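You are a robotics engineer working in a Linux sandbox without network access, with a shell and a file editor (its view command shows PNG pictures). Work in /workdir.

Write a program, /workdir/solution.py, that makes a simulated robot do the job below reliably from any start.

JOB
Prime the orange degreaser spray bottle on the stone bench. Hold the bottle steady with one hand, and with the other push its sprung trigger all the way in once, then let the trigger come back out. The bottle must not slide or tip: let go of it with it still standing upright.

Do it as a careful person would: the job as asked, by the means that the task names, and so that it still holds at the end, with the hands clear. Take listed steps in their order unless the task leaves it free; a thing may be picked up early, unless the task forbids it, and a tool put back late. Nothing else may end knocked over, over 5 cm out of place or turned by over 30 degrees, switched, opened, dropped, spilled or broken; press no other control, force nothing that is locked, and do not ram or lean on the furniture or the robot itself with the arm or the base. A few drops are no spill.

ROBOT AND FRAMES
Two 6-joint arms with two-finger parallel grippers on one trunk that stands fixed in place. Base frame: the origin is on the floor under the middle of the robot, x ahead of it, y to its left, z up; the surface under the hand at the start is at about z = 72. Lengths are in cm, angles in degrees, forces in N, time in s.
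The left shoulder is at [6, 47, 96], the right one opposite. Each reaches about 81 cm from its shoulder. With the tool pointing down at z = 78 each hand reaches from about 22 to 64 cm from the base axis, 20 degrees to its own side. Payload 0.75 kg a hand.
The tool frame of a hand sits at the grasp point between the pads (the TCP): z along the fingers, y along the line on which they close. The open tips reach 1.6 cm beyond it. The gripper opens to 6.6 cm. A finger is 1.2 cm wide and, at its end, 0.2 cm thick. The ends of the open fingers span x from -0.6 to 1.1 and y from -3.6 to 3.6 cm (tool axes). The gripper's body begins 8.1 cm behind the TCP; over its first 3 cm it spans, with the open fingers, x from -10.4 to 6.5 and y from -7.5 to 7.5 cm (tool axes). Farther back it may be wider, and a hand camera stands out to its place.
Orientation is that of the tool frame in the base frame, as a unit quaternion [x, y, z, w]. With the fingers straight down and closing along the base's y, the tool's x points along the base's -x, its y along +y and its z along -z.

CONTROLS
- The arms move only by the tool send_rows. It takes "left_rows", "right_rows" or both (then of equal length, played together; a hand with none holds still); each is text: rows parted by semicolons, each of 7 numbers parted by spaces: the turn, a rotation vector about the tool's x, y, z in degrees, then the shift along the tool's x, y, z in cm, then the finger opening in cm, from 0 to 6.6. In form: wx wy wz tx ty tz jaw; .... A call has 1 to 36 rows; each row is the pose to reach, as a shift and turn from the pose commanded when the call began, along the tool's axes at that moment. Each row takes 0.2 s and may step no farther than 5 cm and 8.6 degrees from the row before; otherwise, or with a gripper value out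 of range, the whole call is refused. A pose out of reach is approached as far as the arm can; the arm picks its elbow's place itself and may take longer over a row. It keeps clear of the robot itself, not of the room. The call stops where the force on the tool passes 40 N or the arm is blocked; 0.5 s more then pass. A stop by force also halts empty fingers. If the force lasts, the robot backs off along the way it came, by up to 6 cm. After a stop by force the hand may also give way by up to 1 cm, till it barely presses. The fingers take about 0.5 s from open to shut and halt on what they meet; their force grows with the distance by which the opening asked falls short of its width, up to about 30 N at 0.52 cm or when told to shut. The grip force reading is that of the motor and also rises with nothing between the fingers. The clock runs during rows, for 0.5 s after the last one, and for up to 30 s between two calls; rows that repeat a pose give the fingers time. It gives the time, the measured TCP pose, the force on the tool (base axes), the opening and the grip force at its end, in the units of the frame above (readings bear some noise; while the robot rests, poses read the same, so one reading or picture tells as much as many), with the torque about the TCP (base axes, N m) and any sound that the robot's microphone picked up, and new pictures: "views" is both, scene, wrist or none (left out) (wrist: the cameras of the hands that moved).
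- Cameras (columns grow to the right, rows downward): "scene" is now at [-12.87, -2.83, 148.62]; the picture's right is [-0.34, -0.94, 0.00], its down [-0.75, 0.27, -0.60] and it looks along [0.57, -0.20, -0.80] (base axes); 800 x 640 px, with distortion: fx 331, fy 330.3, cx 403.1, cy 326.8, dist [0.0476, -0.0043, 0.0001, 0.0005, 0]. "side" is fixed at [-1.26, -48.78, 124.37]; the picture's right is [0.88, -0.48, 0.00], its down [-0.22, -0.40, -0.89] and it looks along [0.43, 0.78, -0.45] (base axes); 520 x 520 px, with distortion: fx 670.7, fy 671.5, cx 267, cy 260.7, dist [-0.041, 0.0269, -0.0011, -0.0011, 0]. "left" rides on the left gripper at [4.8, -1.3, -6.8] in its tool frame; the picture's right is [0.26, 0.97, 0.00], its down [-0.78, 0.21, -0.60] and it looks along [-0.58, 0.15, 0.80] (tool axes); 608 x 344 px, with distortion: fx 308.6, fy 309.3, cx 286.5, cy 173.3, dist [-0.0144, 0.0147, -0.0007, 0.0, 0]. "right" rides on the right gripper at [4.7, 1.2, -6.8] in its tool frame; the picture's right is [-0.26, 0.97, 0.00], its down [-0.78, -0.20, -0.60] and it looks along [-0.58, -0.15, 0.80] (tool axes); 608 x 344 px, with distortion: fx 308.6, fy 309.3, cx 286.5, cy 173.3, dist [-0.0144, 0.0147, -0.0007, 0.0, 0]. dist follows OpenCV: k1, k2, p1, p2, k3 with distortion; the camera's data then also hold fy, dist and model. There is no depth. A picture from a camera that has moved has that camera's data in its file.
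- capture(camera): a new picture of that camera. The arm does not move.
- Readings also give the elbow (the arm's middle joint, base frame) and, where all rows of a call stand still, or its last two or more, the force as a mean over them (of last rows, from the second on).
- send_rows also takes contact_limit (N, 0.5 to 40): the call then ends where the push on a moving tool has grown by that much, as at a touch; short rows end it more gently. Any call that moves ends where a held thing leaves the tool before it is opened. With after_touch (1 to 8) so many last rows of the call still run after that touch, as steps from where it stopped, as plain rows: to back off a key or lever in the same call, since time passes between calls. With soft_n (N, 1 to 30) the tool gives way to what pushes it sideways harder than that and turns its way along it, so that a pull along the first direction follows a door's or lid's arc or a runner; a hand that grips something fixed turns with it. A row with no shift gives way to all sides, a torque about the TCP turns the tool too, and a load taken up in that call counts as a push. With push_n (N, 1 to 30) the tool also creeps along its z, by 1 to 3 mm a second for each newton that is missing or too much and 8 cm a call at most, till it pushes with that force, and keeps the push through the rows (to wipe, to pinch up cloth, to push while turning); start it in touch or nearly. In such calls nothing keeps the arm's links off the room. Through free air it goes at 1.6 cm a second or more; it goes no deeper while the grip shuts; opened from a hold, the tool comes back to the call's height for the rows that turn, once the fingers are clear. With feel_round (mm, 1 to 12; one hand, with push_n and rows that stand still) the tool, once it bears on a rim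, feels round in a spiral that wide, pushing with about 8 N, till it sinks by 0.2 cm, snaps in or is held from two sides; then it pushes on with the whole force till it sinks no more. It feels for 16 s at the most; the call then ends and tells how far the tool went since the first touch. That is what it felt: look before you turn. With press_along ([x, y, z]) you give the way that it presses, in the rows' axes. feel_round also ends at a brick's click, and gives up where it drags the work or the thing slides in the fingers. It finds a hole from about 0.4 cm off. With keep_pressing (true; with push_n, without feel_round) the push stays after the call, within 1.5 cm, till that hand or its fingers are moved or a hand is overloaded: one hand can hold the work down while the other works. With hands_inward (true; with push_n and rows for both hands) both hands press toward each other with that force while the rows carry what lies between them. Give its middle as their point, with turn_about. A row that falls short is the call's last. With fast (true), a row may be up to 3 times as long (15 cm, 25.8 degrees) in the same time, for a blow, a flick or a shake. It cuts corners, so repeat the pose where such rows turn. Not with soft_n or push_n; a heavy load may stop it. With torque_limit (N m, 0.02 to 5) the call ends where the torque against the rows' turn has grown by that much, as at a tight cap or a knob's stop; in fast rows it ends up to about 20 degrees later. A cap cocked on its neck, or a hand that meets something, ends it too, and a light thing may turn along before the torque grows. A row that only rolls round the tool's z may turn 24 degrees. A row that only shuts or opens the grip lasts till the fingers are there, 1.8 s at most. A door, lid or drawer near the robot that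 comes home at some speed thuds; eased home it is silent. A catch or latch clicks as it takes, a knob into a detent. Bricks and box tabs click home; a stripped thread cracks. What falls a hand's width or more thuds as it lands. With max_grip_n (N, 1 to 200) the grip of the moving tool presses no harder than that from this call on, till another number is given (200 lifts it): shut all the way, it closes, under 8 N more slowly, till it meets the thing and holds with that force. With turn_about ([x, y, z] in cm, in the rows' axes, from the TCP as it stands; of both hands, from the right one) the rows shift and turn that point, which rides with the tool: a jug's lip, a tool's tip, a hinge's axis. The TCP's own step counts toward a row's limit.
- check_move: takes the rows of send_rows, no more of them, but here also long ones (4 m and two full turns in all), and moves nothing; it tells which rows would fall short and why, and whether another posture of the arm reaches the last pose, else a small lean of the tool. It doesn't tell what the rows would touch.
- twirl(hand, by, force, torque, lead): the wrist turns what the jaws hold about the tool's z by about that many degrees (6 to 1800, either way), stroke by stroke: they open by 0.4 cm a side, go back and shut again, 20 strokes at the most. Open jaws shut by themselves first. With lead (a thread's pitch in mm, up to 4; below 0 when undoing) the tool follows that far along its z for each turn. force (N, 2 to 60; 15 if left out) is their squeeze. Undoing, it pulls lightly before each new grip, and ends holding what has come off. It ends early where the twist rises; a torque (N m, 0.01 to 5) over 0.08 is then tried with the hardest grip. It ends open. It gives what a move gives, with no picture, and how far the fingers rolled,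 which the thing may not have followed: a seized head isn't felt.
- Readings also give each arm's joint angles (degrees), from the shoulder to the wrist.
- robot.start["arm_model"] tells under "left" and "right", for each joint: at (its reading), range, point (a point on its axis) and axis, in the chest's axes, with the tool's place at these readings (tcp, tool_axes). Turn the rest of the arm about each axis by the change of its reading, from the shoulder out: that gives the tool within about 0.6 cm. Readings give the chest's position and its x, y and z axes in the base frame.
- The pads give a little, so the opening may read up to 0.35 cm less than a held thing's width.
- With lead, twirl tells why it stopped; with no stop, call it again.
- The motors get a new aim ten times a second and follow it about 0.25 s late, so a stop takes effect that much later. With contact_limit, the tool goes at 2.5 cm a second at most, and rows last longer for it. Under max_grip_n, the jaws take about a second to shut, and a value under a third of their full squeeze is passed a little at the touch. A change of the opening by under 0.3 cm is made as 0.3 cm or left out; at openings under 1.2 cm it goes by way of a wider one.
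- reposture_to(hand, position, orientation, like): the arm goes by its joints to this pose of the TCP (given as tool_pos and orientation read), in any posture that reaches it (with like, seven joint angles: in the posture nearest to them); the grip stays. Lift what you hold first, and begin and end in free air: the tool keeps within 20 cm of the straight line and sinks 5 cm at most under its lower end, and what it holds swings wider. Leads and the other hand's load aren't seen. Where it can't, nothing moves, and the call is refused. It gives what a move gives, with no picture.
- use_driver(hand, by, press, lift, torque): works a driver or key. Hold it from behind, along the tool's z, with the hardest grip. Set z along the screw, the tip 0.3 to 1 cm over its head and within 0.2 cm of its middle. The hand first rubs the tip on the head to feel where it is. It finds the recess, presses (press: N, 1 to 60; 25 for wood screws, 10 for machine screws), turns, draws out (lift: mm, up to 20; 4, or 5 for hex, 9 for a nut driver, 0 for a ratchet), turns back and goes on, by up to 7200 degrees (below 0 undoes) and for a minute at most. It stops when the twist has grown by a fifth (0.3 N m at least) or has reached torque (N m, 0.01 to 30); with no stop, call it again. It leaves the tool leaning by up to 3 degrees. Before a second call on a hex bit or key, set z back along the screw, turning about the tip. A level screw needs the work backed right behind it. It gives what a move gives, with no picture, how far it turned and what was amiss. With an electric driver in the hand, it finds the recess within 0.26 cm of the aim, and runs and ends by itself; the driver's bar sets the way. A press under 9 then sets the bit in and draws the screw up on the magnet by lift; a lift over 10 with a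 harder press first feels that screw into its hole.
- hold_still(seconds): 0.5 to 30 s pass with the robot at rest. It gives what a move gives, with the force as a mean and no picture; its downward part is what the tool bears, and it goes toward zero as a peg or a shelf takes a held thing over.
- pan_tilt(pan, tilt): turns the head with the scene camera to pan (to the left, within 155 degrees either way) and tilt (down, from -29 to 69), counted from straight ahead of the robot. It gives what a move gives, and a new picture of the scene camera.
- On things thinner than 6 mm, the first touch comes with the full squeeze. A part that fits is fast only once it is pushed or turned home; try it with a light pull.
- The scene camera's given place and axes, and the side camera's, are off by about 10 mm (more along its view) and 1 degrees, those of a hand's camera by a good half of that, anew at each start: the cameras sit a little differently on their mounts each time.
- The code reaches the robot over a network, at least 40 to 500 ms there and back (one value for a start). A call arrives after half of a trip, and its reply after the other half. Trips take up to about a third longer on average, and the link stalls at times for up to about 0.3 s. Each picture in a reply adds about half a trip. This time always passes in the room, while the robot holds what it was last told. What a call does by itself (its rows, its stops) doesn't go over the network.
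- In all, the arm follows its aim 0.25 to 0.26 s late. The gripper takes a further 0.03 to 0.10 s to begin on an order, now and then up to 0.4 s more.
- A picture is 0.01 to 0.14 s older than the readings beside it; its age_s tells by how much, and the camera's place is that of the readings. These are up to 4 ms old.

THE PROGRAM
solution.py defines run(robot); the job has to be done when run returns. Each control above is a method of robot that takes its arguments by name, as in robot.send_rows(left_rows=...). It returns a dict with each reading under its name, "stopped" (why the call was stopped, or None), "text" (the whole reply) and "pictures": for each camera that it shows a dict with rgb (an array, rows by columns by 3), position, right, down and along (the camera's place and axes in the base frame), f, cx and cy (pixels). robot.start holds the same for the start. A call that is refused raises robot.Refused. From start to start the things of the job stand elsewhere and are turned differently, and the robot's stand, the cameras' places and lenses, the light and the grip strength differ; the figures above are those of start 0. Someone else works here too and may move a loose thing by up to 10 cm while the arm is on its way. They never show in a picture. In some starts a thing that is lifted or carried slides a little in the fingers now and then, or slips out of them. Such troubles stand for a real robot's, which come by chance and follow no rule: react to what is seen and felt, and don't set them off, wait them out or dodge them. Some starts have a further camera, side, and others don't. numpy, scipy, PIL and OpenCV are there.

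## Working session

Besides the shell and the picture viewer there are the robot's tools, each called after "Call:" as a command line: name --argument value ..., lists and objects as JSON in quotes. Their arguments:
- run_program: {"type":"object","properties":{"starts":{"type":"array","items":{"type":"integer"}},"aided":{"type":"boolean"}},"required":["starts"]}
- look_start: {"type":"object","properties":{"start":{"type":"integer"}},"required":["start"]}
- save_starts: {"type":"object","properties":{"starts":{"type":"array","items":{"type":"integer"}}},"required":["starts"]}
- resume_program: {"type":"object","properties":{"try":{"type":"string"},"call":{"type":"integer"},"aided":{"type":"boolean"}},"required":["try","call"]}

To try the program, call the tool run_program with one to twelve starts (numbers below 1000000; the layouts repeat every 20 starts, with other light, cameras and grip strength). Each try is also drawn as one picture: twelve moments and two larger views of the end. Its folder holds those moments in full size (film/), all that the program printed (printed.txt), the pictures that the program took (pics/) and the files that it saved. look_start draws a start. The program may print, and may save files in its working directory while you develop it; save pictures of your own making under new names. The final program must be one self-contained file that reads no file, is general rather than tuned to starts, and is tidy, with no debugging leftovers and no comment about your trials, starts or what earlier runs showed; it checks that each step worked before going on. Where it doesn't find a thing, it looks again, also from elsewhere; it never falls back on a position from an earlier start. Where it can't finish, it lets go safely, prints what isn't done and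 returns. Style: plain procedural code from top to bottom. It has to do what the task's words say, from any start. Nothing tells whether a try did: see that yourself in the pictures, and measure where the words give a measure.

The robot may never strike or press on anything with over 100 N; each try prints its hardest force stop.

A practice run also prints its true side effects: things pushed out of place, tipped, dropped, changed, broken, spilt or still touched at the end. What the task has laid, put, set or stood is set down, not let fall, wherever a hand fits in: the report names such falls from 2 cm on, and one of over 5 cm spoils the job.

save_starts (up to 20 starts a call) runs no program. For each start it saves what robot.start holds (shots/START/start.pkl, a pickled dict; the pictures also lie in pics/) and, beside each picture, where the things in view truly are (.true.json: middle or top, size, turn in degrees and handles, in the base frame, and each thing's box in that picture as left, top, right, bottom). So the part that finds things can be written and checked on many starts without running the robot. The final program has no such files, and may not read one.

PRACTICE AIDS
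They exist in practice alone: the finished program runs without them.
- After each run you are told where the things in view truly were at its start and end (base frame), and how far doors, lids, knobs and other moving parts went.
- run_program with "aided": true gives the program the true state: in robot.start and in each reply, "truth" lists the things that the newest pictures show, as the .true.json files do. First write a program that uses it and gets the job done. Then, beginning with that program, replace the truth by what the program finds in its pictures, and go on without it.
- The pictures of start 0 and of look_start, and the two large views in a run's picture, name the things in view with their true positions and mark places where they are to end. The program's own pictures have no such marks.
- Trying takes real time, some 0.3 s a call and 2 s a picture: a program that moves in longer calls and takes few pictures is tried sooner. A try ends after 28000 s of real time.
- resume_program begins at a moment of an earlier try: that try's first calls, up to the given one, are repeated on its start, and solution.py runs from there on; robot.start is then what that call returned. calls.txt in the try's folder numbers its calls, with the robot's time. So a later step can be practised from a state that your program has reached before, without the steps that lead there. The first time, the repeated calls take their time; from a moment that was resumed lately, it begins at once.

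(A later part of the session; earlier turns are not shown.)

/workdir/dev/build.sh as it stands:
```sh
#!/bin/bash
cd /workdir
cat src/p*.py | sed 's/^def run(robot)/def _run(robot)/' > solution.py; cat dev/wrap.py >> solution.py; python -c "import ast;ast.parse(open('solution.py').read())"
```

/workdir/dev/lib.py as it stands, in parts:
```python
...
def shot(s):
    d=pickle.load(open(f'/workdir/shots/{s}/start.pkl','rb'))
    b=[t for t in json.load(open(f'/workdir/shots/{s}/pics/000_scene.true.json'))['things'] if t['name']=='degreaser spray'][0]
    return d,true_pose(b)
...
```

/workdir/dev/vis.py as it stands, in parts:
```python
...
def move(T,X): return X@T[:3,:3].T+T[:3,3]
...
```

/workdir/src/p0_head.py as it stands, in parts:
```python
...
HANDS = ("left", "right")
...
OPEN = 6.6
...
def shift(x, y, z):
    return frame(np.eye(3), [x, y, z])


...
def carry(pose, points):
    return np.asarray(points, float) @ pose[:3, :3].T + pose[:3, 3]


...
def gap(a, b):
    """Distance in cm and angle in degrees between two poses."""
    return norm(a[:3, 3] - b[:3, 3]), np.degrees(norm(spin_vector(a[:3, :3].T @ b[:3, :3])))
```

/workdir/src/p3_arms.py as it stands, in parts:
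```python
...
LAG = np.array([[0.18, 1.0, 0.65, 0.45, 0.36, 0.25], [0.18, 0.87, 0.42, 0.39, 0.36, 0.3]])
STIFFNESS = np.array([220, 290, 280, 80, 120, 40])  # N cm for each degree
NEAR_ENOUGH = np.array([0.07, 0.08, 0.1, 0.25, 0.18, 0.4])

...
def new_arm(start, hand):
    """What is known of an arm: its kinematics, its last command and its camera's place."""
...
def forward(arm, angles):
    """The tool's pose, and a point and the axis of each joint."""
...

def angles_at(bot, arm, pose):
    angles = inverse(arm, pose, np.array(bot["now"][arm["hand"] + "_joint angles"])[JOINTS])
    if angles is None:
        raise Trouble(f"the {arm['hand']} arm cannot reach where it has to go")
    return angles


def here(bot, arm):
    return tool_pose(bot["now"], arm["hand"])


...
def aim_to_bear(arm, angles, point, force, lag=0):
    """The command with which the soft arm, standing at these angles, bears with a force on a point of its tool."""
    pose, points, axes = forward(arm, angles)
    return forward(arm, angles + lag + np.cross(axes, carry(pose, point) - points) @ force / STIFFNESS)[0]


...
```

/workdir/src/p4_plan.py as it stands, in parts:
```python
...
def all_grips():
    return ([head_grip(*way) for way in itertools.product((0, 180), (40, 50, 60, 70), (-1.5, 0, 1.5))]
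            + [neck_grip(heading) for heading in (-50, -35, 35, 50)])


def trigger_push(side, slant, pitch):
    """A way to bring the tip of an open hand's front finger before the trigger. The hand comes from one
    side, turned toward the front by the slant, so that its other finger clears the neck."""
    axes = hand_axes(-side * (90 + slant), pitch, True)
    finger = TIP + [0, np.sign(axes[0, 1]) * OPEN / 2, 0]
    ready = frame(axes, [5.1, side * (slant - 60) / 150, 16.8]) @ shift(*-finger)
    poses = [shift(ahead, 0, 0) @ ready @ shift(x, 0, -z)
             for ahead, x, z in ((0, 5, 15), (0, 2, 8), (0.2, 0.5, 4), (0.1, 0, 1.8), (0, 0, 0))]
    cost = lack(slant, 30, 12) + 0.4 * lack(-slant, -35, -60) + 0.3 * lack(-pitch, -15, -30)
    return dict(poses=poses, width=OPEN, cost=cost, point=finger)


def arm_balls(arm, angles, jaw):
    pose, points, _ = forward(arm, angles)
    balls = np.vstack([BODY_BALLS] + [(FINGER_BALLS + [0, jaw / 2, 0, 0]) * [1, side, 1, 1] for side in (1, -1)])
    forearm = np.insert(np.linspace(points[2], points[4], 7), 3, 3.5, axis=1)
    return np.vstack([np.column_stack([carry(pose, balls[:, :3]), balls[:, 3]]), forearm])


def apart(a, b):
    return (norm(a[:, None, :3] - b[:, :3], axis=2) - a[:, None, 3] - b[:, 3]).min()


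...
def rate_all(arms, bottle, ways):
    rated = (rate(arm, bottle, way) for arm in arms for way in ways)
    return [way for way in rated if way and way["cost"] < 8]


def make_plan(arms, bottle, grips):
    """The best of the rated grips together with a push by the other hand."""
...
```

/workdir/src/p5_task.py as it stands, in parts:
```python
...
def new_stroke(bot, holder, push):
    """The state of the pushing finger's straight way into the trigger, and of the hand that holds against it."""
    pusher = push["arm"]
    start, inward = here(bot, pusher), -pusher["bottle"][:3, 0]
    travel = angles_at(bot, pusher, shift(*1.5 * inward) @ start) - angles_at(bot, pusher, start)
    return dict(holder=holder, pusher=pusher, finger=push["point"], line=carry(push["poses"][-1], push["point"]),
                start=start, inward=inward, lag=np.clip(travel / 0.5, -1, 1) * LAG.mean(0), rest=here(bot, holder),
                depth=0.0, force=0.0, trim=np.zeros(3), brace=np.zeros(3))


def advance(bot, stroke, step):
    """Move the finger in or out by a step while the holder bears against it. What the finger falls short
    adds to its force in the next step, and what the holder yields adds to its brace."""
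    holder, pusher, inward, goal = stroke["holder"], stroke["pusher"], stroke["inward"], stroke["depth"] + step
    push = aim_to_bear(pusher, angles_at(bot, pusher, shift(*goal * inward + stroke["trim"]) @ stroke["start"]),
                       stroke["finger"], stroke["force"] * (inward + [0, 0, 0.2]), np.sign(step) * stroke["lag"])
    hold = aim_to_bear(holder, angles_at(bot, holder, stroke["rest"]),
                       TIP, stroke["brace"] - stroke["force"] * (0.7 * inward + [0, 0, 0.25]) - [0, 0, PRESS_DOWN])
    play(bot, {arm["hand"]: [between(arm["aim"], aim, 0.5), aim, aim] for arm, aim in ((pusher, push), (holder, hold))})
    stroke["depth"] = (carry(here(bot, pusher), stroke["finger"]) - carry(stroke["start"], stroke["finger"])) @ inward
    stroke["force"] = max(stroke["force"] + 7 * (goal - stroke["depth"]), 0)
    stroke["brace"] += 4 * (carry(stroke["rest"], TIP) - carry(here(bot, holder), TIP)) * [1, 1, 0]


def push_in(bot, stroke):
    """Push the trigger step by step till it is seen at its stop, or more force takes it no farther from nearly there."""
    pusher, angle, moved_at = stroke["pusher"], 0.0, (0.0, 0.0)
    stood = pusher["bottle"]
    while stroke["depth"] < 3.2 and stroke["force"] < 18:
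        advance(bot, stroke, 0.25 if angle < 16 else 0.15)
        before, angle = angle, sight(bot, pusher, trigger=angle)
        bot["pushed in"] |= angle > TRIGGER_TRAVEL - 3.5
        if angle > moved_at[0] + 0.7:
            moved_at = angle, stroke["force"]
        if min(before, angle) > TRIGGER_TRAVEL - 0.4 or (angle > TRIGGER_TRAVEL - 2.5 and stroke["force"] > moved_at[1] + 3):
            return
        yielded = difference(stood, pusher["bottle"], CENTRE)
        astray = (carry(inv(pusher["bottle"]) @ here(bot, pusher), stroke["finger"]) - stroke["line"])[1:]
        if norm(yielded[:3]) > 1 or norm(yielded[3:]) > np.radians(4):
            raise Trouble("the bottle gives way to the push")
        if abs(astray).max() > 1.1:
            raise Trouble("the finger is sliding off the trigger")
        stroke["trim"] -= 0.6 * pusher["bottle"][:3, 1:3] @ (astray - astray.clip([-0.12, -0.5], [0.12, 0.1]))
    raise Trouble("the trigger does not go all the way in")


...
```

```bash
cd /workdir && cp -r src dev/src_v011 && python - <<'EOF'
p='src/p4_plan.py'; s=open(p).read()
s=s.replace("[5.1, side * (slant - 60) / 150, 16.8]","[4.9 + slant / 75, side * (slant - 60) / 150, 16.7]")
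open(p,'w').write(s)
p='src/p3_arms.py'; s=open(p).read()
s=s.replace('''NEAR_ENOUGH = ''','''EASE = np.array([1, 0.01, 0.01, 1, 1, 0])  # how readily each joint is used for a short push
NEAR_ENOUGH = ''')
s=s.replace('''def angles_at(bot''','''def push_rates(arm, angles, point):
    """Degrees of each joint for each cm that a point of the tool is to move. The tool may turn a little, which
    spares the shoulder and the elbow: their friction makes a move jerky and would read as a great force."""
    pose, points, axes = forward(arm, angles)
    slope = np.cross(axes, carry(pose, point) - points)
    return np.degrees(EASE[:, None] * slope @ inv(slope.T @ (EASE[:, None] * slope)))


def angles_at(bot''')
open(p,'w').write(s)
p='src/p5_task.py'; s=open(p).read()
s=s.replace('''    travel = angles_at(bot, pusher, shift(*1.5 * inward) @ start) - angles_at(bot, pusher, start)
    return dict(holder=holder, pusher=pusher, finger=push["point"], line=carry(push["poses"][-1], push["point"]),
                start=start, inward=inward, lag=np.clip(travel / 0.5, -1, 1) * LAG.mean(0), rest=here(bot, holder),
                depth=0.0, force=0.0, trim=np.zeros(3), brace=np.zeros(3))
''','''    angles = angles_at(bot, pusher, start)
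    rates = push_rates(pusher, angles, push["point"])
    return dict(holder=holder, pusher=pusher, finger=push["point"], line=carry(push["poses"][-1], push["point"]),
                start=start, inward=inward, angles=angles, rates=rates, rest=here(bot, holder),
                lag=np.clip(rates @ inward / 0.35, -1, 1) * LAG.mean(0),
                depth=0.0, force=0.0, trim=np.zeros(3), brace=np.zeros(3))
''')
s=s.replace('''aim_to_bear(pusher, angles_at(bot, pusher, shift(*goal * inward + stroke["trim"]) @ stroke["start"]),
''','''aim_to_bear(pusher, stroke["angles"] + stroke["rates"] @ (goal * inward + stroke["trim"]),
''')
s=s.replace('stroke["depth"] < 3.2 and','stroke["depth"] < 3.8 and')
open(p,'w').write(s)
EOF
bash dev/build.sh; cd dev; cat > t22.py <<'EOF'
from lib import *
np.set_printoptions(linewidth=200,suppress=True,precision=1)
for s in range(20):
    d,B=shot(s); arms=[new_arm(d,h) for h in HANDS]
    g,w=make_plan(arms,B,rate_all(arms,B,all_grips())); q=w['postures'][-1]; arm=w['arm']
    r=push_rates(arm,q,w['point']); dq=r@(-B[:3,0])*2.4
    a,b=forward(arm,q)[0],forward(arm,q+dq)[0]; z=(inv(B)@a)[:3,2]; z2=(inv(B)@b)[:3,2]
    print(s,arm['hand'][0],'cost %.1f %.1f'%(g['cost'],w['cost']),q.round(),'dq',dq,'up',r[:,2],'turn %.1f'%gap(a,b)[1],'tip',(carry(inv(B)@b,w['point'])-carry(inv(B)@a,w['point'])).round(2)*10,'slant %.0f>%.0f'%tuple(np.degrees(np.arctan2(-z[0],abs(z[1]))) for z in (z,z2)))
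EOF
python t22.py
```

```text
0 r cost 0.1 0.0 [30. 43. 93. 87. 79. 45.] dq [ 1.6  0.   0.  -2.1  2.1  0. ] up [-0.2 -0.1 -0.   1.6  2.   0. ] turn 4.6 tip [-23.8  -0.7  -0. ] slant 40>45
1 r cost 0.0 0.0 [ 56.  40. 100. 157.  42.  15.] dq [ 4.9  0.3 -2.3 11.6 -4.5  0. ] up [-0.6 -0.1  0.3 -1.5  3.1  0. ] turn 8.5 tip [-25.3  -3.8  -2.2] slant 40>37
2 l cost 0.8 0.6 [16. 52. 75. 81. 86. 54.] dq [ 2.1 -0.  -0.   3.  -4.1  0. ] up [-0.2 -0.1 -0.   1.9  1.7  0. ] turn 3.0 tip [-23.6   0.2   0.1] slant 60>63
3 r cost 0.8 0.5 [  67.   51.   75. -116.   45.  -47.] dq [-2.7 -0.1 -0.2 -9.  -8.7  0. ] up [ 0.2 -0.1 -0.  -1.6  2.   0. ] turn 10.0 tip [-20.5  -0.1  -2.6] slant 60>68
4 l cost 0.0 0.0 [ 52.  30. 122. 142.  58.  17.] dq [ 4.6  0.  -0.4  6.2 -1.9  0. ] up [-0.6 -0.1  0.  -0.8  2.9  0. ] turn 2.6 tip [-24.1   1.3  -0.5] slant 40>39
5 l cost 0.6 0.0 [23. 47. 85. 90. 75. 49.] dq [ 1.1  0.   0.  -2.6  3.   0. ] up [-0.2 -0.1 -0.   1.8  1.9  0. ] turn 5.1 tip [-23.8   0.9  -0.1] slant 30>35
6 r cost 0.8 0.0 [ 37.  39. 102. 107.  64.  37.] dq [ 1.8 -0.  -0.1  7.  -5.3  0. ] up [-0.2 -0.1 -0.   1.2  2.2  0. ] turn 7.0 tip [-22.6   0.9  -0.6] slant 40>46
7 r cost 0.1 0.0 [ 34.  40. 101. 119.  56.  34.] dq [ 1.9  0.   0.  -1.2  0.7  0. ] up [-0.4 -0.1 -0.   0.8  2.6  0. ] turn 3.2 tip [-24.   -0.5  -0. ] slant 30>33
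8 l cost 0.8 0.0 [ 42.  50.  78. 102.  60.  51.] dq [ 1.5 -0.  -0.1  5.4 -6.6  0. ] up [-0.2 -0.1 -0.   1.7  1.8  0. ] turn 7.0 tip [-22.6  -1.   -0.7] slant 40>47
9 r cost 0.0 0.0 [ 50.  44.  91. 145.  40.  24.] dq [ 4.8  0.1 -1.2 12.1 -4.5  0. ] up [-0.7 -0.1  0.1 -1.2  3.1  0. ] turn 9.3 tip [-25.   -3.7  -2.7] slant 40>36
10 r cost 0.8 0.0 [ 39.  34. 114. 121.  61.  27.] dq [ 2.2 -0.  -0.2  9.  -4.9  0. ] up [-0.3 -0.1 -0.   0.6  2.5  0. ] turn 8.2 tip [-22.1   1.1  -0.9] slant 40>47
11 r cost 0.2 0.5 [  72.   43.   84. -128.   25.  -42.] dq [-3.2  0.5 -1.  -8.  -2.1  0. ] up [ 1.1 -0.4  0.3  2.7  3.8  0. ] turn 6.3 tip [-24.3   1.4  -1.1] slant 30>29
12 l cost 0.8 0.0 [ 30.  31. 122. 111.  68.  26.] dq [ 2.2 -0.  -0.2  8.  -4.1  0. ] up [-0.3 -0.  -0.   0.7  2.5  0. ] turn 6.8 tip [-22.7  -0.9  -0.4] slant 40>46
13 l cost 0.0 0.0 [35. 50. 78. 93. 70. 53.] dq [ 1.1  0.   0.  -2.3  2.9  0. ] up [-0.2 -0.1 -0.   1.9  1.9  0. ] turn 4.8 tip [-23.8   0.8  -0.1] slant 30>35
14 l cost 0.6 0.1 [ 55.  35. 112. 158.  48.  12.] dq [ 3.2  0.1 -0.9 16.6 -5.3  0. ] up [-0.5 -0.1  0.  -1.   2.9  0. ] turn 14.6 tip [-19.1  -1.9  -3.6] slant 40>50
15 r cost 0.2 0.2 [ 36.  16. 139. 141.  50.  16.] dq [ 6.9  0.3 -0.9 11.2 -2.7  0. ] up [-1.5 -0.1  0.2 -2.5  3.4  0. ] turn 5.3 tip [-24.   -3.   -1.3] slant 50>47
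16 l cost 0.0 0.6 [47. 54. 71. 98. 61. 56.] dq [ 2.2 -0.  -0.1  4.7 -6.7  0. ] up [-0.2 -0.1 -0.   1.9  1.6  0. ] turn 6.0 tip [-22.6  -0.2  -0.5] slant 60>66
17 r cost 0.7 0.0 [ 48.  39. 103. 142.  47.  23.] dq [ 1.7  0.  -0.4 11.6 -5.3  0. ] up [-0.4 -0.1 -0.   0.   2.7  0. ] turn 11.2 tip [-21.3   1.8  -2.2] slant 30>38
18 r cost 0.8 0.0 [ 34.  32. 119. 113.  66.  27.] dq [ 2.1 -0.  -0.2  8.1 -4.3  0. ] up [-0.3 -0.1 -0.   0.7  2.5  0. ] turn 7.1 tip [-22.6   0.9  -0.5] slant 40>46
19 r cost 0.0 0.0 [ 53.  41.  97. 157.  40.  15.] dq [ 4.8  0.4 -2.5 11.5 -4.6  0. ] up [-0.6 -0.1  0.3 -1.5  3.1  0. ] turn 8.6 tip [-25.5  -3.8  -2.1] slant 40>37
```

```bash
cd /workdir && python - <<'EOF'
import re
p='src/p3_arms.py'; s=open(p).read()
s=s.replace("EASE = np.array([1, 0.01, 0.01, 1, 1, 0])","EASE = np.array([1, 0.01, 0.01, 1, 1, 3])")
a=s.index('def push_rates'); b=s.index('def angles_at(bot')
s=s[:a]+'''def wrist_move(arm, angles, point, move):
    """Joint angles that move a point of the tool a short way, without rolling it. The fingers may swing a little,
    which spares the shoulder and the elbow: their friction makes a move jerky and reads as a great force."""
    goal = carry(forward(arm, angles)[0], point) + move
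    for _ in range(4):
        pose, points, axes = forward(arm, angles)
        slope = np.column_stack([np.cross(axes, carry(pose, point) - points), axes @ pose[:3, 2]])
        eased = EASE[:, None] * slope
        angles = angles + np.degrees(eased @ np.linalg.solve(slope.T @ eased, np.r_[goal - carry(pose, point), 0]))
    return angles


'''+s[b:]
open(p,'w').write(s)
p='src/p5_task.py'; s=open(p).read()
s=s.replace('''    rates = push_rates(pusher, angles, push["point"])
''','''    travel = wrist_move(pusher, angles, push["point"], 2 * inward) - angles
''')
s=s.replace('''angles=angles, rates=rates, rest=here(bot, holder),
                lag=np.clip(rates @ inward / 0.35, -1, 1) * LAG.mean(0),
                depth''','''angles=angles, lag=np.clip(travel / 0.7, -1, 1) * LAG.mean(0),
                rest=here(bot, holder), depth''')
s=s.replace('''stroke["angles"] + stroke["rates"] @ (goal * inward + stroke["trim"]),''','''wrist_move(pusher, stroke["angles"], stroke["finger"], goal * inward + stroke["trim"]),''')
open(p,'w').write(s)
EOF
bash dev/build.sh; cd dev; cat > t22.py <<'EOF'
from lib import *
np.set_printoptions(linewidth=200,suppress=True,precision=1)
for s in range(20):
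    d,B=shot(s); arms=[new_arm(d,h) for h in HANDS]
    g,w=make_plan(arms,B,rate_all(arms,B,all_grips())); q=w['postures'][-1]; arm=w['arm']
    dq=wrist_move(arm,q,w['point'],-B[:3,0]*2.4)-q
    a,b=forward(arm,q)[0],forward(arm,q+dq)[0]; z=(inv(B)@a)[:3,2]; z2=(inv(B)@b)[:3,2]
    other=w['point']*[1,-1,1]
    print(s,arm['hand'][0],'cost %.1f %.1f'%(g['cost'],w['cost']),q.round(),'dq',dq,'turn %.1f'%gap(a,b)[1],'other',carry(inv(B)@b,other),'slant %.0f>%.0f'%tuple(np.degrees(np.arctan2(-z[0],abs(z[1]))) for z in (z,z2)),'pitch %.0f>%.0f'%tuple(np.degrees(np.arcsin(-z[2])) for z in (z,z2)),'room %.1f>%.1f'%tuple(apart(g['balls'][-1],arm_balls(arm,x,OPEN)) for x in (q,q+dq)))
EOF
python t22.py
```

```text
0 r cost 0.1 0.0 [30. 43. 93. 87. 79. 45.] dq [ 1.7  0.   0.  -1.9  2.1  0.6] turn 4.5 other [-1.7 -4.5 16.8] slant 40>45 pitch 10>10 room 3.9>4.1
1 r cost 0.0 0.0 [ 56.  40. 100. 157.  42.  15.] dq [ 4.3  0.5 -3.   9.9 -5.5 -6. ] turn 3.5 other [-2.2 -3.8 16.7] slant 40>37 pitch 10>12 room 3.9>4.1
2 l cost 0.8 0.6 [16. 52. 75. 81. 86. 54.] dq [ 2.2 -0.  -0.   3.1 -4.2  0.2] turn 3.1 other [ 0.3 -5.9 16.7] slant 60>63 pitch 10>10 room 4.5>2.4
3 r cost 0.8 0.5 [  67.   51.   75. -116.   45.  -47.] dq [ -3.2  -0.2  -0.4 -11.9  -9.3   7.7] turn 8.9 other [ 0.9 -6.2 16.8] slant 60>69 pitch 10>11 room 3.2>2.1
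4 l cost 0.0 0.0 [ 52.  30. 122. 142.  58.  17.] dq [ 4.9  0.  -0.6  7.2 -2.5 -2.8] turn 1.6 other [-2.1  4.  16.7] slant 40>38 pitch 10>10 room 3.9>4.0
5 l cost 0.6 0.0 [23. 47. 85. 90. 75. 49.] dq [ 1.2  0.   0.  -2.3  3.   0.8] turn 4.9 other [-2.5  3.6 16.8] slant 30>35 pitch 10>10 room 3.5>3.4
6 r cost 0.8 0.0 [ 37.  39. 102. 107.  64.  37.] dq [ 2.  -0.  -0.2  7.8 -5.3 -2.9] turn 6.7 other [-1.5  4.7 16.8] slant 40>47 pitch 10>10 room 3.1>1.9
7 r cost 0.1 0.0 [ 34.  40. 101. 119.  56.  34.] dq [ 2.   0.   0.  -0.8  0.6  0.8] turn 2.9 other [-2.6 -3.4 16.8] slant 30>33 pitch 10>10 room 3.3>3.9
8 l cost 0.8 0.0 [ 42.  50.  78. 102.  60.  51.] dq [ 1.7 -0.1 -0.1  6.2 -6.8 -2.7] turn 6.9 other [-1.5 -4.7 16.8] slant 40>47 pitch 10>10 room 3.1>1.9
9 r cost 0.0 0.0 [ 50.  44.  91. 145.  40.  24.] dq [ 4.9  0.3 -1.9 13.1 -6.  -8.8] turn 4.9 other [-2.3 -3.7 16.6] slant 40>35 pitch 10>11 room 3.9>4.0
10 r cost 0.8 0.0 [ 39.  34. 114. 121.  61.  27.] dq [ 2.5 -0.  -0.3 10.4 -4.7 -4.5] turn 7.6 other [-1.4  4.7 16.8] slant 40>48 pitch 10>10 room 3.1>1.9
11 r cost 0.2 0.5 [  72.   43.   84. -128.   25.  -42.] dq [-3.3  0.7 -1.1 -8.4 -2.6  6.4] turn 1.3 other [-2.9  3.  16.7] slant 30>29 pitch 20>20 room 2.3>1.4
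12 l cost 0.8 0.0 [ 30.  31. 122. 111.  68.  26.] dq [ 2.4 -0.  -0.2  8.7 -3.9 -2.7] turn 6.6 other [-1.5 -4.7 16.8] slant 40>47 pitch 10>10 room 3.1>1.9
13 l cost 0.0 0.0 [35. 50. 78. 93. 70. 53.] dq [ 1.2  0.   0.  -2.   2.8  0.9] turn 4.6 other [-2.5  3.5 16.8] slant 30>35 pitch 10>10 room 3.3>3.9
14 l cost 0.6 0.1 [ 55.  35. 112. 158.  48.  12.] dq [  4.2   0.1  -1.6  21.6  -4.  -13.6] turn 11.8 other [-1.1 -5.  16.9] slant 40>52 pitch 10>11 room 3.5>2.6
15 r cost 0.2 0.2 [ 36.  16. 139. 141.  50.  16.] dq [ 7.4  0.4 -1.3 12.9 -3.6 -5.5] turn 3.4 other [-1.4 -4.7 16.6] slant 50>46 pitch 20>20 room 4.7>4.3
16 l cost 0.0 0.6 [47. 54. 71. 98. 61. 56.] dq [ 2.3 -0.  -0.1  5.3 -6.9 -2.1] turn 5.9 other [ 0.6 -6.  16.8] slant 60>66 pitch 10>10 room 5.7>4.6
17 r cost 0.7 0.0 [ 48.  39. 103. 142.  47.  23.] dq [ 2.3 -0.1 -0.7 14.7 -4.8 -9.4] turn 9.2 other [-2.2  4.  16.8] slant 30>39 pitch 10>11 room 2.4>1.9
18 r cost 0.8 0.0 [ 34.  32. 119. 113.  66.  27.] dq [ 2.4 -0.  -0.2  9.  -4.2 -3. ] turn 6.8 other [-1.5  4.7 16.8] slant 40>47 pitch 10>10 room 3.1>1.9
19 r cost 0.0 0.0 [ 53.  41.  97. 157.  40.  15.] dq [ 4.2  0.6 -3.1  9.5 -5.6 -5.9] turn 3.4 other [-2.2 -3.8 16.7] slant 40>37 pitch 10>12 room 3.9>4.0
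```

Call:
run_program --starts '[176,730016,83,1013,25005,106,128,34,57,41,71,62]' --aided true

```text
start 176: the program ran to its end; ended at 137 s after 89 calls; force stops 0; side effects: none; picture: runs/012_start176/film.png
truly, at the start (base frame, cm): degreaser spray middle [33.2, -15.2, 83.2], turned -78.0 degrees; degreaser spray trigger middle [32.6, -12.2, 90.0], turned to -0.0 degrees (shut 0.0, open 20.0); flat screwdriver middle [54.8, 1.0, 73.1], turned -24.0 degrees; pliers middle [51.7, -11.8, 72.8], turned 160.0 degrees; small ring spanner middle [54.9, -8.2, 72.4], turned 157.0 degrees; cover bolt middle [45.0, 20.4, 72.4], turned -26.0 degrees; long ring spanner middle [57.7, -6.8, 72.4], turned 156.0 degrees; bent holding rod middle [53.9, 15.6, 72.3], turned -152.0 degrees; puller bolt middle [65.5, 12.5, 77.9], turned to 0.0 degrees (shut 0.0, open 1440.0); flywheel nut middle [52.5, 23.5, 72.5], turned -70.0 degrees; short t-spanner middle [63.2, 6.4, 73.0], turned -117.0 degrees; cover bolt middle [47.0, 27.4, 72.4], turned 51.0 degrees; long t-spanner middle [62.5, 4.2, 72.7], turned -115.0 degrees; puller spindle middle [65.5, 12.5, 75.6], slid to 0.0 (shut 0.0, open 0.6); flywheel puller middle [65.5, 12.5, 74.0], turned -90.0 degrees
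truly, at the end (base frame, cm): degreaser spray middle [33.3, -15.2, 83.2], turned -78.0 degrees; degreaser spray trigger middle [32.6, -12.2, 90.0], turned to -0.0 degrees (shut 0.0, open 20.0); cover bolt middle [45.6, 53.9, 72.4], turned -9.0 degrees; cover bolt middle [47.0, 27.4, 72.4], turned 51.0 degrees; cover bolt middle [45.0, 20.4, 72.4], turned -26.0 degrees
truly, parts that move: degreaser spray trigger turns from 0 (shut) to 20 (open) degrees: -0 at the start, -0 to 20 on the way, -0 at the end; puller bolt turns from 0 (shut) to 1440 (open) degrees: 0 at the start, 0 to 0 on the way, 0 at the end; puller spindle slides from 0 (shut) to 6 (open) mm: 0 at the start, 0 to 0 on the way, 0 at the end
Primed. The bottle stands upright, 0.2 cm from where it stood.

start 730016: the program ran to its end; ended at 132 s after 85 calls; force stops 0; side effects: none; picture: runs/012_start730016/film.png
truly, at the start (base frame, cm): degreaser spray middle [33.2, -15.2, 83.2], turned -78.0 degrees; degreaser spray trigger middle [32.6, -12.2, 90.0], turned to -0.0 degrees (shut 0.0, open 20.0); flat screwdriver middle [54.8, 1.0, 73.1], turned -24.0 degrees; pliers middle [51.7, -11.8, 72.8], turned 160.0 degrees; cover bolt middle [45.0, 20.4, 72.4], turned -26.0 degrees; small ring spanner middle [54.8, -8.3, 72.4], turned 157.0 degrees; long ring spanner middle [57.7, -6.8, 72.4], turned 156.0 degrees; bent holding rod middle [53.9, 15.6, 72.3], turned -152.0 degrees
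truly, at the end (base frame, cm): degreaser spray middle [33.2, -15.3, 83.2], turned -78.0 degrees; degreaser spray trigger middle [32.5, -12.3, 90.0], turned to -0.0 degrees (shut 0.0, open 20.0); cover bolt middle [45.6, 53.9, 72.4], turned -9.0 degrees; cover bolt middle [47.0, 27.4, 72.4], turned 51.0 degrees; cover bolt middle [45.0, 20.4, 72.4], turned -26.0 degrees; cover bolt middle [50.0, 56.8, 72.4], turned -49.0 degrees
truly, parts that move: degreaser spray trigger turns from 0 (shut) to 20 (open) degrees: -0 at the start, -0 to 20 on the way, -0 at the end; puller bolt turns from 0 (shut) to 1440 (open) degrees: 0 at the start, 0 to 0 on the way, 0 at the end; puller spindle slides from 0 (shut) to 6 (open) mm: 0 at the start, 0 to 0 on the way, 0 at the end
Primed. The bottle stands upright, 0.2 cm from where it stood.

start 83: the program ran to its end; ended at 138 s after 75 calls; force stops 0; side effects: none; picture: runs/012_start83/film.png
truly, at the start (base frame, cm): degreaser spray middle [49.2, 10.9, 83.2], turned 57.0 degrees; degreaser spray trigger middle [47.6, 8.3, 90.0], turned to -0.0 degrees (shut 0.0, open 20.0); cover bolt middle [55.0, 25.4, 72.4], turned -26.0 degrees; cover bolt middle [57.0, 32.4, 72.4], turned 51.0 degrees; pliers middle [61.7, -6.8, 72.8], turned 160.0 degrees; flywheel nut middle [62.5, 28.5, 72.5], turned -70.0 degrees; bent holding rod middle [63.9, 20.6, 72.3], turned -152.0 degrees; small ring spanner middle [64.8, -3.3, 72.4], turned 157.0 degrees; flat screwdriver middle [64.8, 6.0, 73.1], turned -24.0 degrees; long ring spanner middle [67.7, -1.8, 72.4], turned 156.0 degrees
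truly, at the end (base frame, cm): degreaser spray middle [49.3, 10.9, 83.2], turned 57.0 degrees; degreaser spray trigger middle [47.6, 8.3, 90.0], turned to -0.0 degrees (shut 0.0, open 20.0)
truly, parts that move: degreaser spray trigger turns from 0 (shut) to 20 (open) degrees: -0 at the start, -0 to 20 on the way, -0 at the end; puller bolt turns from 0 (shut) to 1440 (open) degrees: 0 at the start, 0 to 0 on the way, 0 at the end; puller spindle slides from 0 (shut) to 6 (open) mm: 0 at the start, 0 to 0 on the way, 0 at the end
Primed. The bottle stands upright, 0.1 cm from where it stood.

start 1013: the program ran to its end; ended at 155 s after 84 calls; force stops 0; side effects: none; picture: runs/012_start1013/film.png
truly, at the start (base frame, cm): degreaser spray middle [39.9, -3.9, 83.2], turned -167.0 degrees; degreaser spray trigger middle [42.9, -3.2, 90.0], turned to -0.0 degrees (shut 0.0, open 20.0); pliers middle [56.7, -6.8, 72.8], turned 160.0 degrees; small ring spanner middle [59.8, -3.3, 72.4], turned 157.0 degrees; cover bolt middle [50.0, 25.4, 72.4], turned -26.0 degrees; long ring spanner middle [62.7, -1.8, 72.4], turned 156.0 degrees; flat screwdriver middle [59.8, 6.0, 73.1], turned -24.0 degrees; cover bolt middle [52.0, 32.4, 72.4], turned 51.0 degrees; bent holding rod middle [58.9, 20.6, 72.3], turned -152.0 degrees; flywheel nut middle [57.5, 28.5, 72.5], turned -70.0 degrees; puller bolt middle [70.5, 17.5, 77.9], turned to 0.0 degrees (shut 0.0, open 1440.0); puller spindle middle [70.5, 17.5, 75.6], slid to 0.0 (shut 0.0, open 0.6); short t-spanner middle [68.2, 11.4, 73.0], turned -117.0 degrees; flywheel puller middle [70.5, 17.5, 74.0], turned -90.0 degrees
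truly, at the end (base frame, cm): degreaser spray middle [39.8, -4.2, 83.2], turned -167.0 degrees; degreaser spray trigger middle [42.8, -3.5, 90.0], turned to -0.0 degrees (shut 0.0, open 20.0); cover bolt middle [52.0, 32.4, 72.4], turned 51.0 degrees; cover bolt middle [50.0, 25.4, 72.4], turned -26.0 degrees
truly, parts that move: degreaser spray trigger turns from 0 (shut) to 20 (open) degrees: -0 at the start, -0 to 20 on the way, -0 at the end; puller bolt turns from 0 (shut) to 1440 (open) degrees: 0 at the start, 0 to 0 on the way, 0 at the end; puller spindle slides from 0 (shut) to 6 (open) mm: 0 at the start, 0 to 0 on the way, 0 at the end
Primed. The bottle stands upright, 0.3 cm from where it stood.

start 25005: the program ran to its end; ended at 142 s after 80 calls; force stops 0; side effects: none; picture: runs/012_start25005/film.png
truly, at the start (base frame, cm): degreaser spray middle [44.9, 5.5, 83.2], turned -162.0 degrees; degreaser spray trigger middle [47.8, 6.4, 90.0], turned to -0.0 degrees (shut 0.0, open 20.0); cover bolt middle [55.0, 20.4, 72.4], turned -26.0 degrees; cover bolt middle [57.0, 27.4, 72.4], turned 51.0 degrees; flywheel nut middle [62.5, 23.5, 72.5], turned -70.0 degrees; bent holding rod middle [63.9, 15.6, 72.3], turned -152.0 degrees; pliers middle [61.7, -11.8, 72.8], turned 160.0 degrees; small ring spanner middle [64.9, -8.2, 72.4], turned 157.0 degrees; magneto cover middle [71.0, 39.3, 74.6], turned -104.0 degrees; cover bolt middle [55.6, 53.9, 72.4], turned -9.0 degrees; flat screwdriver middle [64.8, 1.0, 73.1], turned -24.0 degrees; long ring spanner middle [67.7, -6.8, 72.4], turned 156.0 degrees; puller bolt middle [75.5, 12.5, 77.9], turned to 0.0 degrees (shut 0.0, open 1440.0)
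truly, at the end (base frame, cm): degreaser spray middle [44.9, 5.4, 83.2], turned -162.0 degrees; degreaser spray trigger middle [47.8, 6.3, 90.0], turned to -0.0 degrees (shut 0.0, open 20.0)
truly, parts that move: degreaser spray trigger turns from 0 (shut) to 20 (open) degrees: -0 at the start, -0 to 20 on the way, -0 at the end; puller bolt turns from 0 (shut) to 1440 (open) degrees: 0 at the start, 0 to 0 on the way, 0 at the end
Primed. The bottle stands upright, 0.1 cm from where it stood.

start 106: the program ran to its end; ended at 149 s after 84 calls; force stops 0; side effects: none; picture: runs/012_start106/film.png
truly, at the start (base frame, cm): degreaser spray middle [37.4, 2.1, 83.2], turned 47.0 degrees; degreaser spray trigger middle [35.3, -0.2, 90.0], turned to -0.0 degrees (shut 0.0, open 20.0); cover bolt middle [45.0, 20.4, 72.4], turned -26.0 degrees; cover bolt middle [47.0, 27.4, 72.4], turned 51.0 degrees; flywheel nut middle [52.5, 23.5, 72.5], turned -70.0 degrees; bent holding rod middle [53.9, 15.6, 72.3], turned -152.0 degrees; flat screwdriver middle [54.8, 1.0, 73.1], turned -24.0 degrees; pliers middle [51.7, -11.8, 72.8], turned 160.0 degrees; puller bolt middle [65.5, 12.5, 77.9], turned to 0.0 degrees (shut 0.0, open 1440.0); small ring spanner middle [54.8, -8.3, 72.4], turned 157.0 degrees; puller spindle middle [65.5, 12.5, 75.6], slid to 0.0 (shut 0.0, open 0.6); flywheel puller middle [65.5, 12.5, 74.0], turned -90.0 degrees; magneto cover middle [61.0, 39.3, 74.6], turned -104.0 degrees; long ring spanner middle [57.7, -6.8, 72.4], turned 156.0 degrees; short t-spanner middle [63.2, 6.4, 73.0], turned -117.0 degrees; long t-spanner middle [62.5, 4.1, 72.7], turned -115.0 degrees
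truly, at the end (base frame, cm): degreaser spray middle [37.4, 2.1, 83.2], turned 47.0 degrees; degreaser spray trigger middle [35.3, -0.2, 90.0], turned to -0.0 degrees (shut 0.0, open 20.0); cover bolt middle [45.6, 53.9, 72.4], turned -9.0 degrees; cover bolt middle [47.0, 27.4, 72.4], turned 51.0 degrees; cover bolt middle [45.0, 20.4, 72.4], turned -26.0 degrees; cover bolt middle [50.0, 56.8, 72.4], turned -49.0 degrees
truly, parts that move: degreaser spray trigger turns from 0 (shut) to 20 (open) degrees: -0 at the start, -0 to 20 on the way, -0 at the end; puller bolt turns from 0 (shut) to 1440 (open) degrees: 0 at the start, 0 to 0 on the way, 0 at the end; puller spindle slides from 0 (shut) to 6 (open) mm: 0 at the start, 0 to 0 on the way, 0 at the end
Primed. The bottle stands upright, 0.0 cm from where it stood.

start 128: the program ran to its end; ended at 136 s after 75 calls; force stops 0; side effects: none; picture: runs/012_start128/film.png
truly, at the start (base frame, cm): degreaser spray middle [39.5, -10.1, 83.2], turned -51.0 degrees; degreaser spray trigger middle [37.6, -7.7, 90.0], turned to -0.0 degrees (shut 0.0, open 20.0); cover bolt middle [55.0, 20.4, 72.4], turned -26.0 degrees; flat screwdriver middle [64.8, 1.0, 73.1], turned -24.0 degrees; pliers middle [61.7, -11.8, 72.8], turned 160.0 degrees; cover bolt middle [57.0, 27.4, 72.4], turned 51.0 degrees; bent holding rod middle [63.9, 15.6, 72.3], turned -152.0 degrees; small ring spanner middle [64.8, -8.3, 72.4], turned 157.0 degrees; flywheel nut middle [62.5, 23.5, 72.5], turned -70.0 degrees; long ring spanner middle [67.7, -6.8, 72.4], turned 156.0 degrees
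truly, at the end (base frame, cm): degreaser spray middle [39.5, -10.2, 83.2], turned -51.0 degrees; degreaser spray trigger middle [37.5, -7.8, 90.0], turned to -0.0 degrees (shut 0.0, open 20.0)
truly, parts that move: degreaser spray trigger turns from 0 (shut) to 20 (open) degrees: -0 at the start, -0 to 20 on the way, -0 at the end; puller bolt turns from 0 (shut) to 1440 (open) degrees: 0 at the start, 0 to 0 on the way, 0 at the end; puller spindle slides from 0 (shut) to 6 (open) mm: 0 at the start, 0 to 0 on the way, 0 at the end
Primed. The bottle stands upright, 0.0 cm from where it stood.

start 34: the program ran to its end; ended at 187 s after 87 calls; force stops 0; side effects: none; picture: runs/012_start34/film.png
truly, at the start (base frame, cm): degreaser spray middle [35.6, -7.6, 83.2], turned -22.0 degrees; degreaser spray trigger middle [32.8, -6.4, 90.0], turned to -0.0 degrees (shut 0.0, open 20.0); flat screwdriver middle [59.8, 6.0, 73.1], turned -24.0 degrees; pliers middle [56.7, -6.8, 72.8], turned 160.0 degrees; small ring spanner middle [59.8, -3.3, 72.4], turned 157.0 degrees; cover bolt middle [50.0, 25.4, 72.4], turned -26.0 degrees; long ring spanner middle [62.7, -1.8, 72.4], turned 156.0 degrees; bent holding rod middle [58.9, 20.6, 72.3], turned -152.0 degrees; cover bolt middle [52.0, 32.4, 72.4], turned 51.0 degrees; flywheel nut middle [57.5, 28.5, 72.5], turned -70.0 degrees; puller bolt middle [70.5, 17.5, 77.9], turned to 0.0 degrees (shut 0.0, open 1440.0)
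truly, at the end (base frame, cm): degreaser spray middle [35.6, -7.6, 83.2], turned -21.0 degrees; degreaser spray trigger middle [32.7, -6.5, 90.0], turned to -0.0 degrees (shut 0.0, open 20.0); cover bolt middle [52.0, 32.4, 72.4], turned 51.0 degrees; cover bolt middle [50.0, 25.4, 72.4], turned -26.0 degrees
truly, parts that move: degreaser spray trigger turns from 0 (shut) to 20 (open) degrees: -0 at the start, -0 to 20 on the way, -0 at the end; puller bolt turns from 0 (shut) to 1440 (open) degrees: 0 at the start, 0 to 0 on the way, 0 at the end
Primed. The bottle stands upright, 0.0 cm from where it stood.

start 57: the program ran to its end; ended at 133 s after 86 calls; force stops 0; side effects: none; picture: runs/012_start57/film.png
truly, at the start (base frame, cm): degreaser spray middle [40.9, 6.3, 83.2], turned 15.0 degrees; degreaser spray trigger middle [37.9, 5.5, 90.0], turned to -0.0 degrees (shut 0.0, open 20.0); cover bolt middle [55.0, 30.4, 72.4], turned -26.0 degrees; cover bolt middle [57.1, 37.4, 72.4], turned 51.0 degrees; pliers middle [61.7, -1.8, 72.8], turned 160.0 degrees; flywheel nut middle [62.5, 33.5, 72.5], turned -70.0 degrees; bent holding rod middle [63.9, 25.6, 72.3], turned -152.0 degrees; small ring spanner middle [64.9, 1.7, 72.4], turned 157.0 degrees; long ring spanner middle [67.7, 3.2, 72.4], turned 156.0 degrees; flat screwdriver middle [64.8, 11.0, 73.1], turned -24.0 degrees; magneto cover middle [71.0, 49.3, 74.6], turned -104.0 degrees; puller bolt middle [75.5, 22.5, 77.9], turned to 0.0 degrees (shut 0.0, open 1440.0); puller spindle middle [75.5, 22.5, 75.6], slid to 0.0 (shut 0.0, open 0.6); flywheel puller middle [75.5, 22.5, 74.0], turned -90.0 degrees; cover bolt middle [55.6, 63.9, 72.4], turned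 -9.0 degrees; short t-spanner middle [73.2, 16.4, 73.0], turned -117.0 degrees
truly, at the end (base frame, cm): degreaser spray middle [40.9, 6.4, 83.2], turned 16.0 degrees; degreaser spray trigger middle [37.9, 5.5, 90.0], turned to -0.0 degrees (shut 0.0, open 20.0)
truly, parts that move: degreaser spray trigger turns from 0 (shut) to 20 (open) degrees: -0 at the start, -0 to 20 on the way, -0 at the end; puller bolt turns from 0 (shut) to 1440 (open) degrees: 0 at the start, 0 to 0 on the way, 0 at the end; puller spindle slides from 0 (shut) to 6 (open) mm: 0 at the start, 0 to 0 on the way, 0 at the end
Primed. The bottle stands upright, 0.1 cm from where it stood.

start 41: the program ran to its end; ended at 141 s after 87 calls; force stops 0; side effects: none; picture: runs/012_start41/film.png
truly, at the start (base frame, cm): degreaser spray middle [38.0, 11.5, 83.2], turned 121.0 degrees; degreaser spray trigger middle [39.6, 8.8, 90.0], turned to -0.0 degrees (shut 0.0, open 20.0); cover bolt middle [52.0, 32.4, 72.4], turned 51.0 degrees; cover bolt middle [50.0, 25.4, 72.4], turned -26.0 degrees; flywheel nut middle [57.5, 28.5, 72.5], turned -70.0 degrees; magneto cover middle [66.0, 44.3, 74.6], turned -104.0 degrees; bent holding rod middle [58.9, 20.6, 72.3], turned -152.0 degrees; cover bolt middle [50.6, 58.9, 72.4], turned -9.0 degrees; puller bolt middle [70.5, 17.5, 77.9], turned to 0.0 degrees (shut 0.0, open 1440.0); puller spindle middle [70.5, 17.5, 75.6], slid to 0.0 (shut 0.0, open 0.6); flywheel puller middle [70.5, 17.5, 74.0], turned -90.0 degrees; cover bolt middle [74.4, 32.1, 72.4], turned 91.0 degrees; cover bolt middle [55.0, 61.8, 72.4], turned -49.0 degrees; flat screwdriver middle [59.8, 6.0, 73.1], turned -24.0 degrees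; oil plug bolt middle [85.6, 30.9, 103.6], turned -90.0 degrees; short t-spanner middle [68.2, 11.4, 73.0], turned -117.0 degrees
truly, at the end (base frame, cm): degreaser spray middle [38.1, 11.6, 83.2], turned 122.0 degrees; degreaser spray trigger middle [39.7, 9.0, 90.0], turned to -0.0 degrees (shut 0.0, open 20.0); cover bolt middle [52.0, 32.4, 72.4], turned 51.0 degrees; cover bolt middle [50.0, 25.4, 72.4], turned -26.0 degrees
truly, parts that move: degreaser spray trigger turns from 0 (shut) to 20 (open) degrees: -0 at the start, -0 to 20 on the way, -0 at the end; puller bolt turns from 0 (shut) to 1440 (open) degrees: 0 at the start, 0 to 0 on the way, 0 at the end; puller spindle slides from 0 (shut) to 6 (open) mm: 0 at the start, 0 to 0 on the way, 0 at the end
Primed. The bottle stands upright, 0.3 cm from where it stood.

start 71: the program ran to its end; ended at 134 s after 81 calls; force stops 0; side effects: none; picture: runs/012_start71/film.png
truly, at the start (base frame, cm): degreaser spray middle [35.0, 16.6, 83.2], turned -8.0 degrees; degreaser spray trigger middle [31.9, 17.0, 90.0], turned to -0.0 degrees (shut 0.0, open 20.0); cover bolt middle [52.1, 37.4, 72.4], turned 51.0 degrees; cover bolt middle [50.0, 30.4, 72.4], turned -26.0 degrees; pliers middle [56.7, -1.8, 72.8], turned 160.0 degrees; flywheel nut middle [57.5, 33.5, 72.5], turned -70.0 degrees; small ring spanner middle [59.9, 1.7, 72.4], turned 157.0 degrees; flat screwdriver middle [59.8, 11.0, 73.1], turned -24.0 degrees; cover bolt middle [50.6, 63.9, 72.4], turned -9.0 degrees; magneto cover middle [66.0, 49.3, 74.6], turned -104.0 degrees; long ring spanner middle [62.7, 3.2, 72.4], turned 156.0 degrees; bent holding rod middle [58.9, 25.6, 72.3], turned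 -152.0 degrees; cover bolt middle [55.0, 66.8, 72.4], turned -49.0 degrees
truly, at the end (base frame, cm): degreaser spray middle [35.0, 16.9, 83.2], turned -7.0 degrees; degreaser spray trigger middle [31.9, 17.2, 90.0], turned to -0.0 degrees (shut 0.0, open 20.0); cover bolt middle [50.0, 30.4, 72.4], turned -26.0 degrees; cover bolt middle [52.1, 37.4, 72.4], turned 51.0 degrees
truly, parts that move: degreaser spray trigger turns from 0 (shut) to 20 (open) degrees: -0 at the start, -0 to 20 on the way, -0 at the end; puller bolt turns from 0 (shut) to 1440 (open) degrees: 0 at the start, 0 to 0 on the way, 0 at the end; puller spindle slides from 0 (shut) to 6 (open) mm: 0 at the start, 0 to 0 on the way, 0 at the end
Primed. The bottle stands upright, 0.4 cm from where it stood.

start 62: the program ran to its end; ended at 143 s after 89 calls; force stops 0; side effects: none; picture: runs/012_start62/film.png
truly, at the start (base frame, cm): degreaser spray middle [46.7, 8.9, 83.2], turned -78.0 degrees; degreaser spray trigger middle [46.1, 11.9, 90.0], turned to -0.0 degrees (shut 0.0, open 20.0); pliers middle [61.7, -1.8, 72.8], turned 160.0 degrees; small ring spanner middle [64.9, 1.7, 72.4], turned 157.0 degrees; cover bolt middle [55.0, 30.4, 72.4], turned -26.0 degrees; long ring spanner middle [67.7, 3.2, 72.4], turned 156.0 degrees; cover bolt middle [57.1, 37.4, 72.4], turned 51.0 degrees; flat screwdriver middle [64.8, 11.0, 73.1], turned -24.0 degrees; flywheel nut middle [62.5, 33.5, 72.5], turned -70.0 degrees; bent holding rod middle [63.9, 25.6, 72.3], turned -152.0 degrees
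truly, at the end (base frame, cm): degreaser spray middle [46.7, 8.9, 83.2], turned -78.0 degrees; degreaser spray trigger middle [46.1, 11.9, 90.0], turned to -0.0 degrees (shut 0.0, open 20.0)
truly, parts that move: degreaser spray trigger turns from 0 (shut) to 20 (open) degrees: -0 at the start, -0 to 20 on the way, -0 at the end; puller bolt turns from 0 (shut) to 1440 (open) degrees: 0 at the start, 0 to 0 on the way, 0 at the end; puller spindle slides from 0 (shut) to 6 (open) mm: 0 at the start, 0 to 0 on the way, 0 at the end
Primed. The bottle stands upright, 0.0 cm from where it stood.
```

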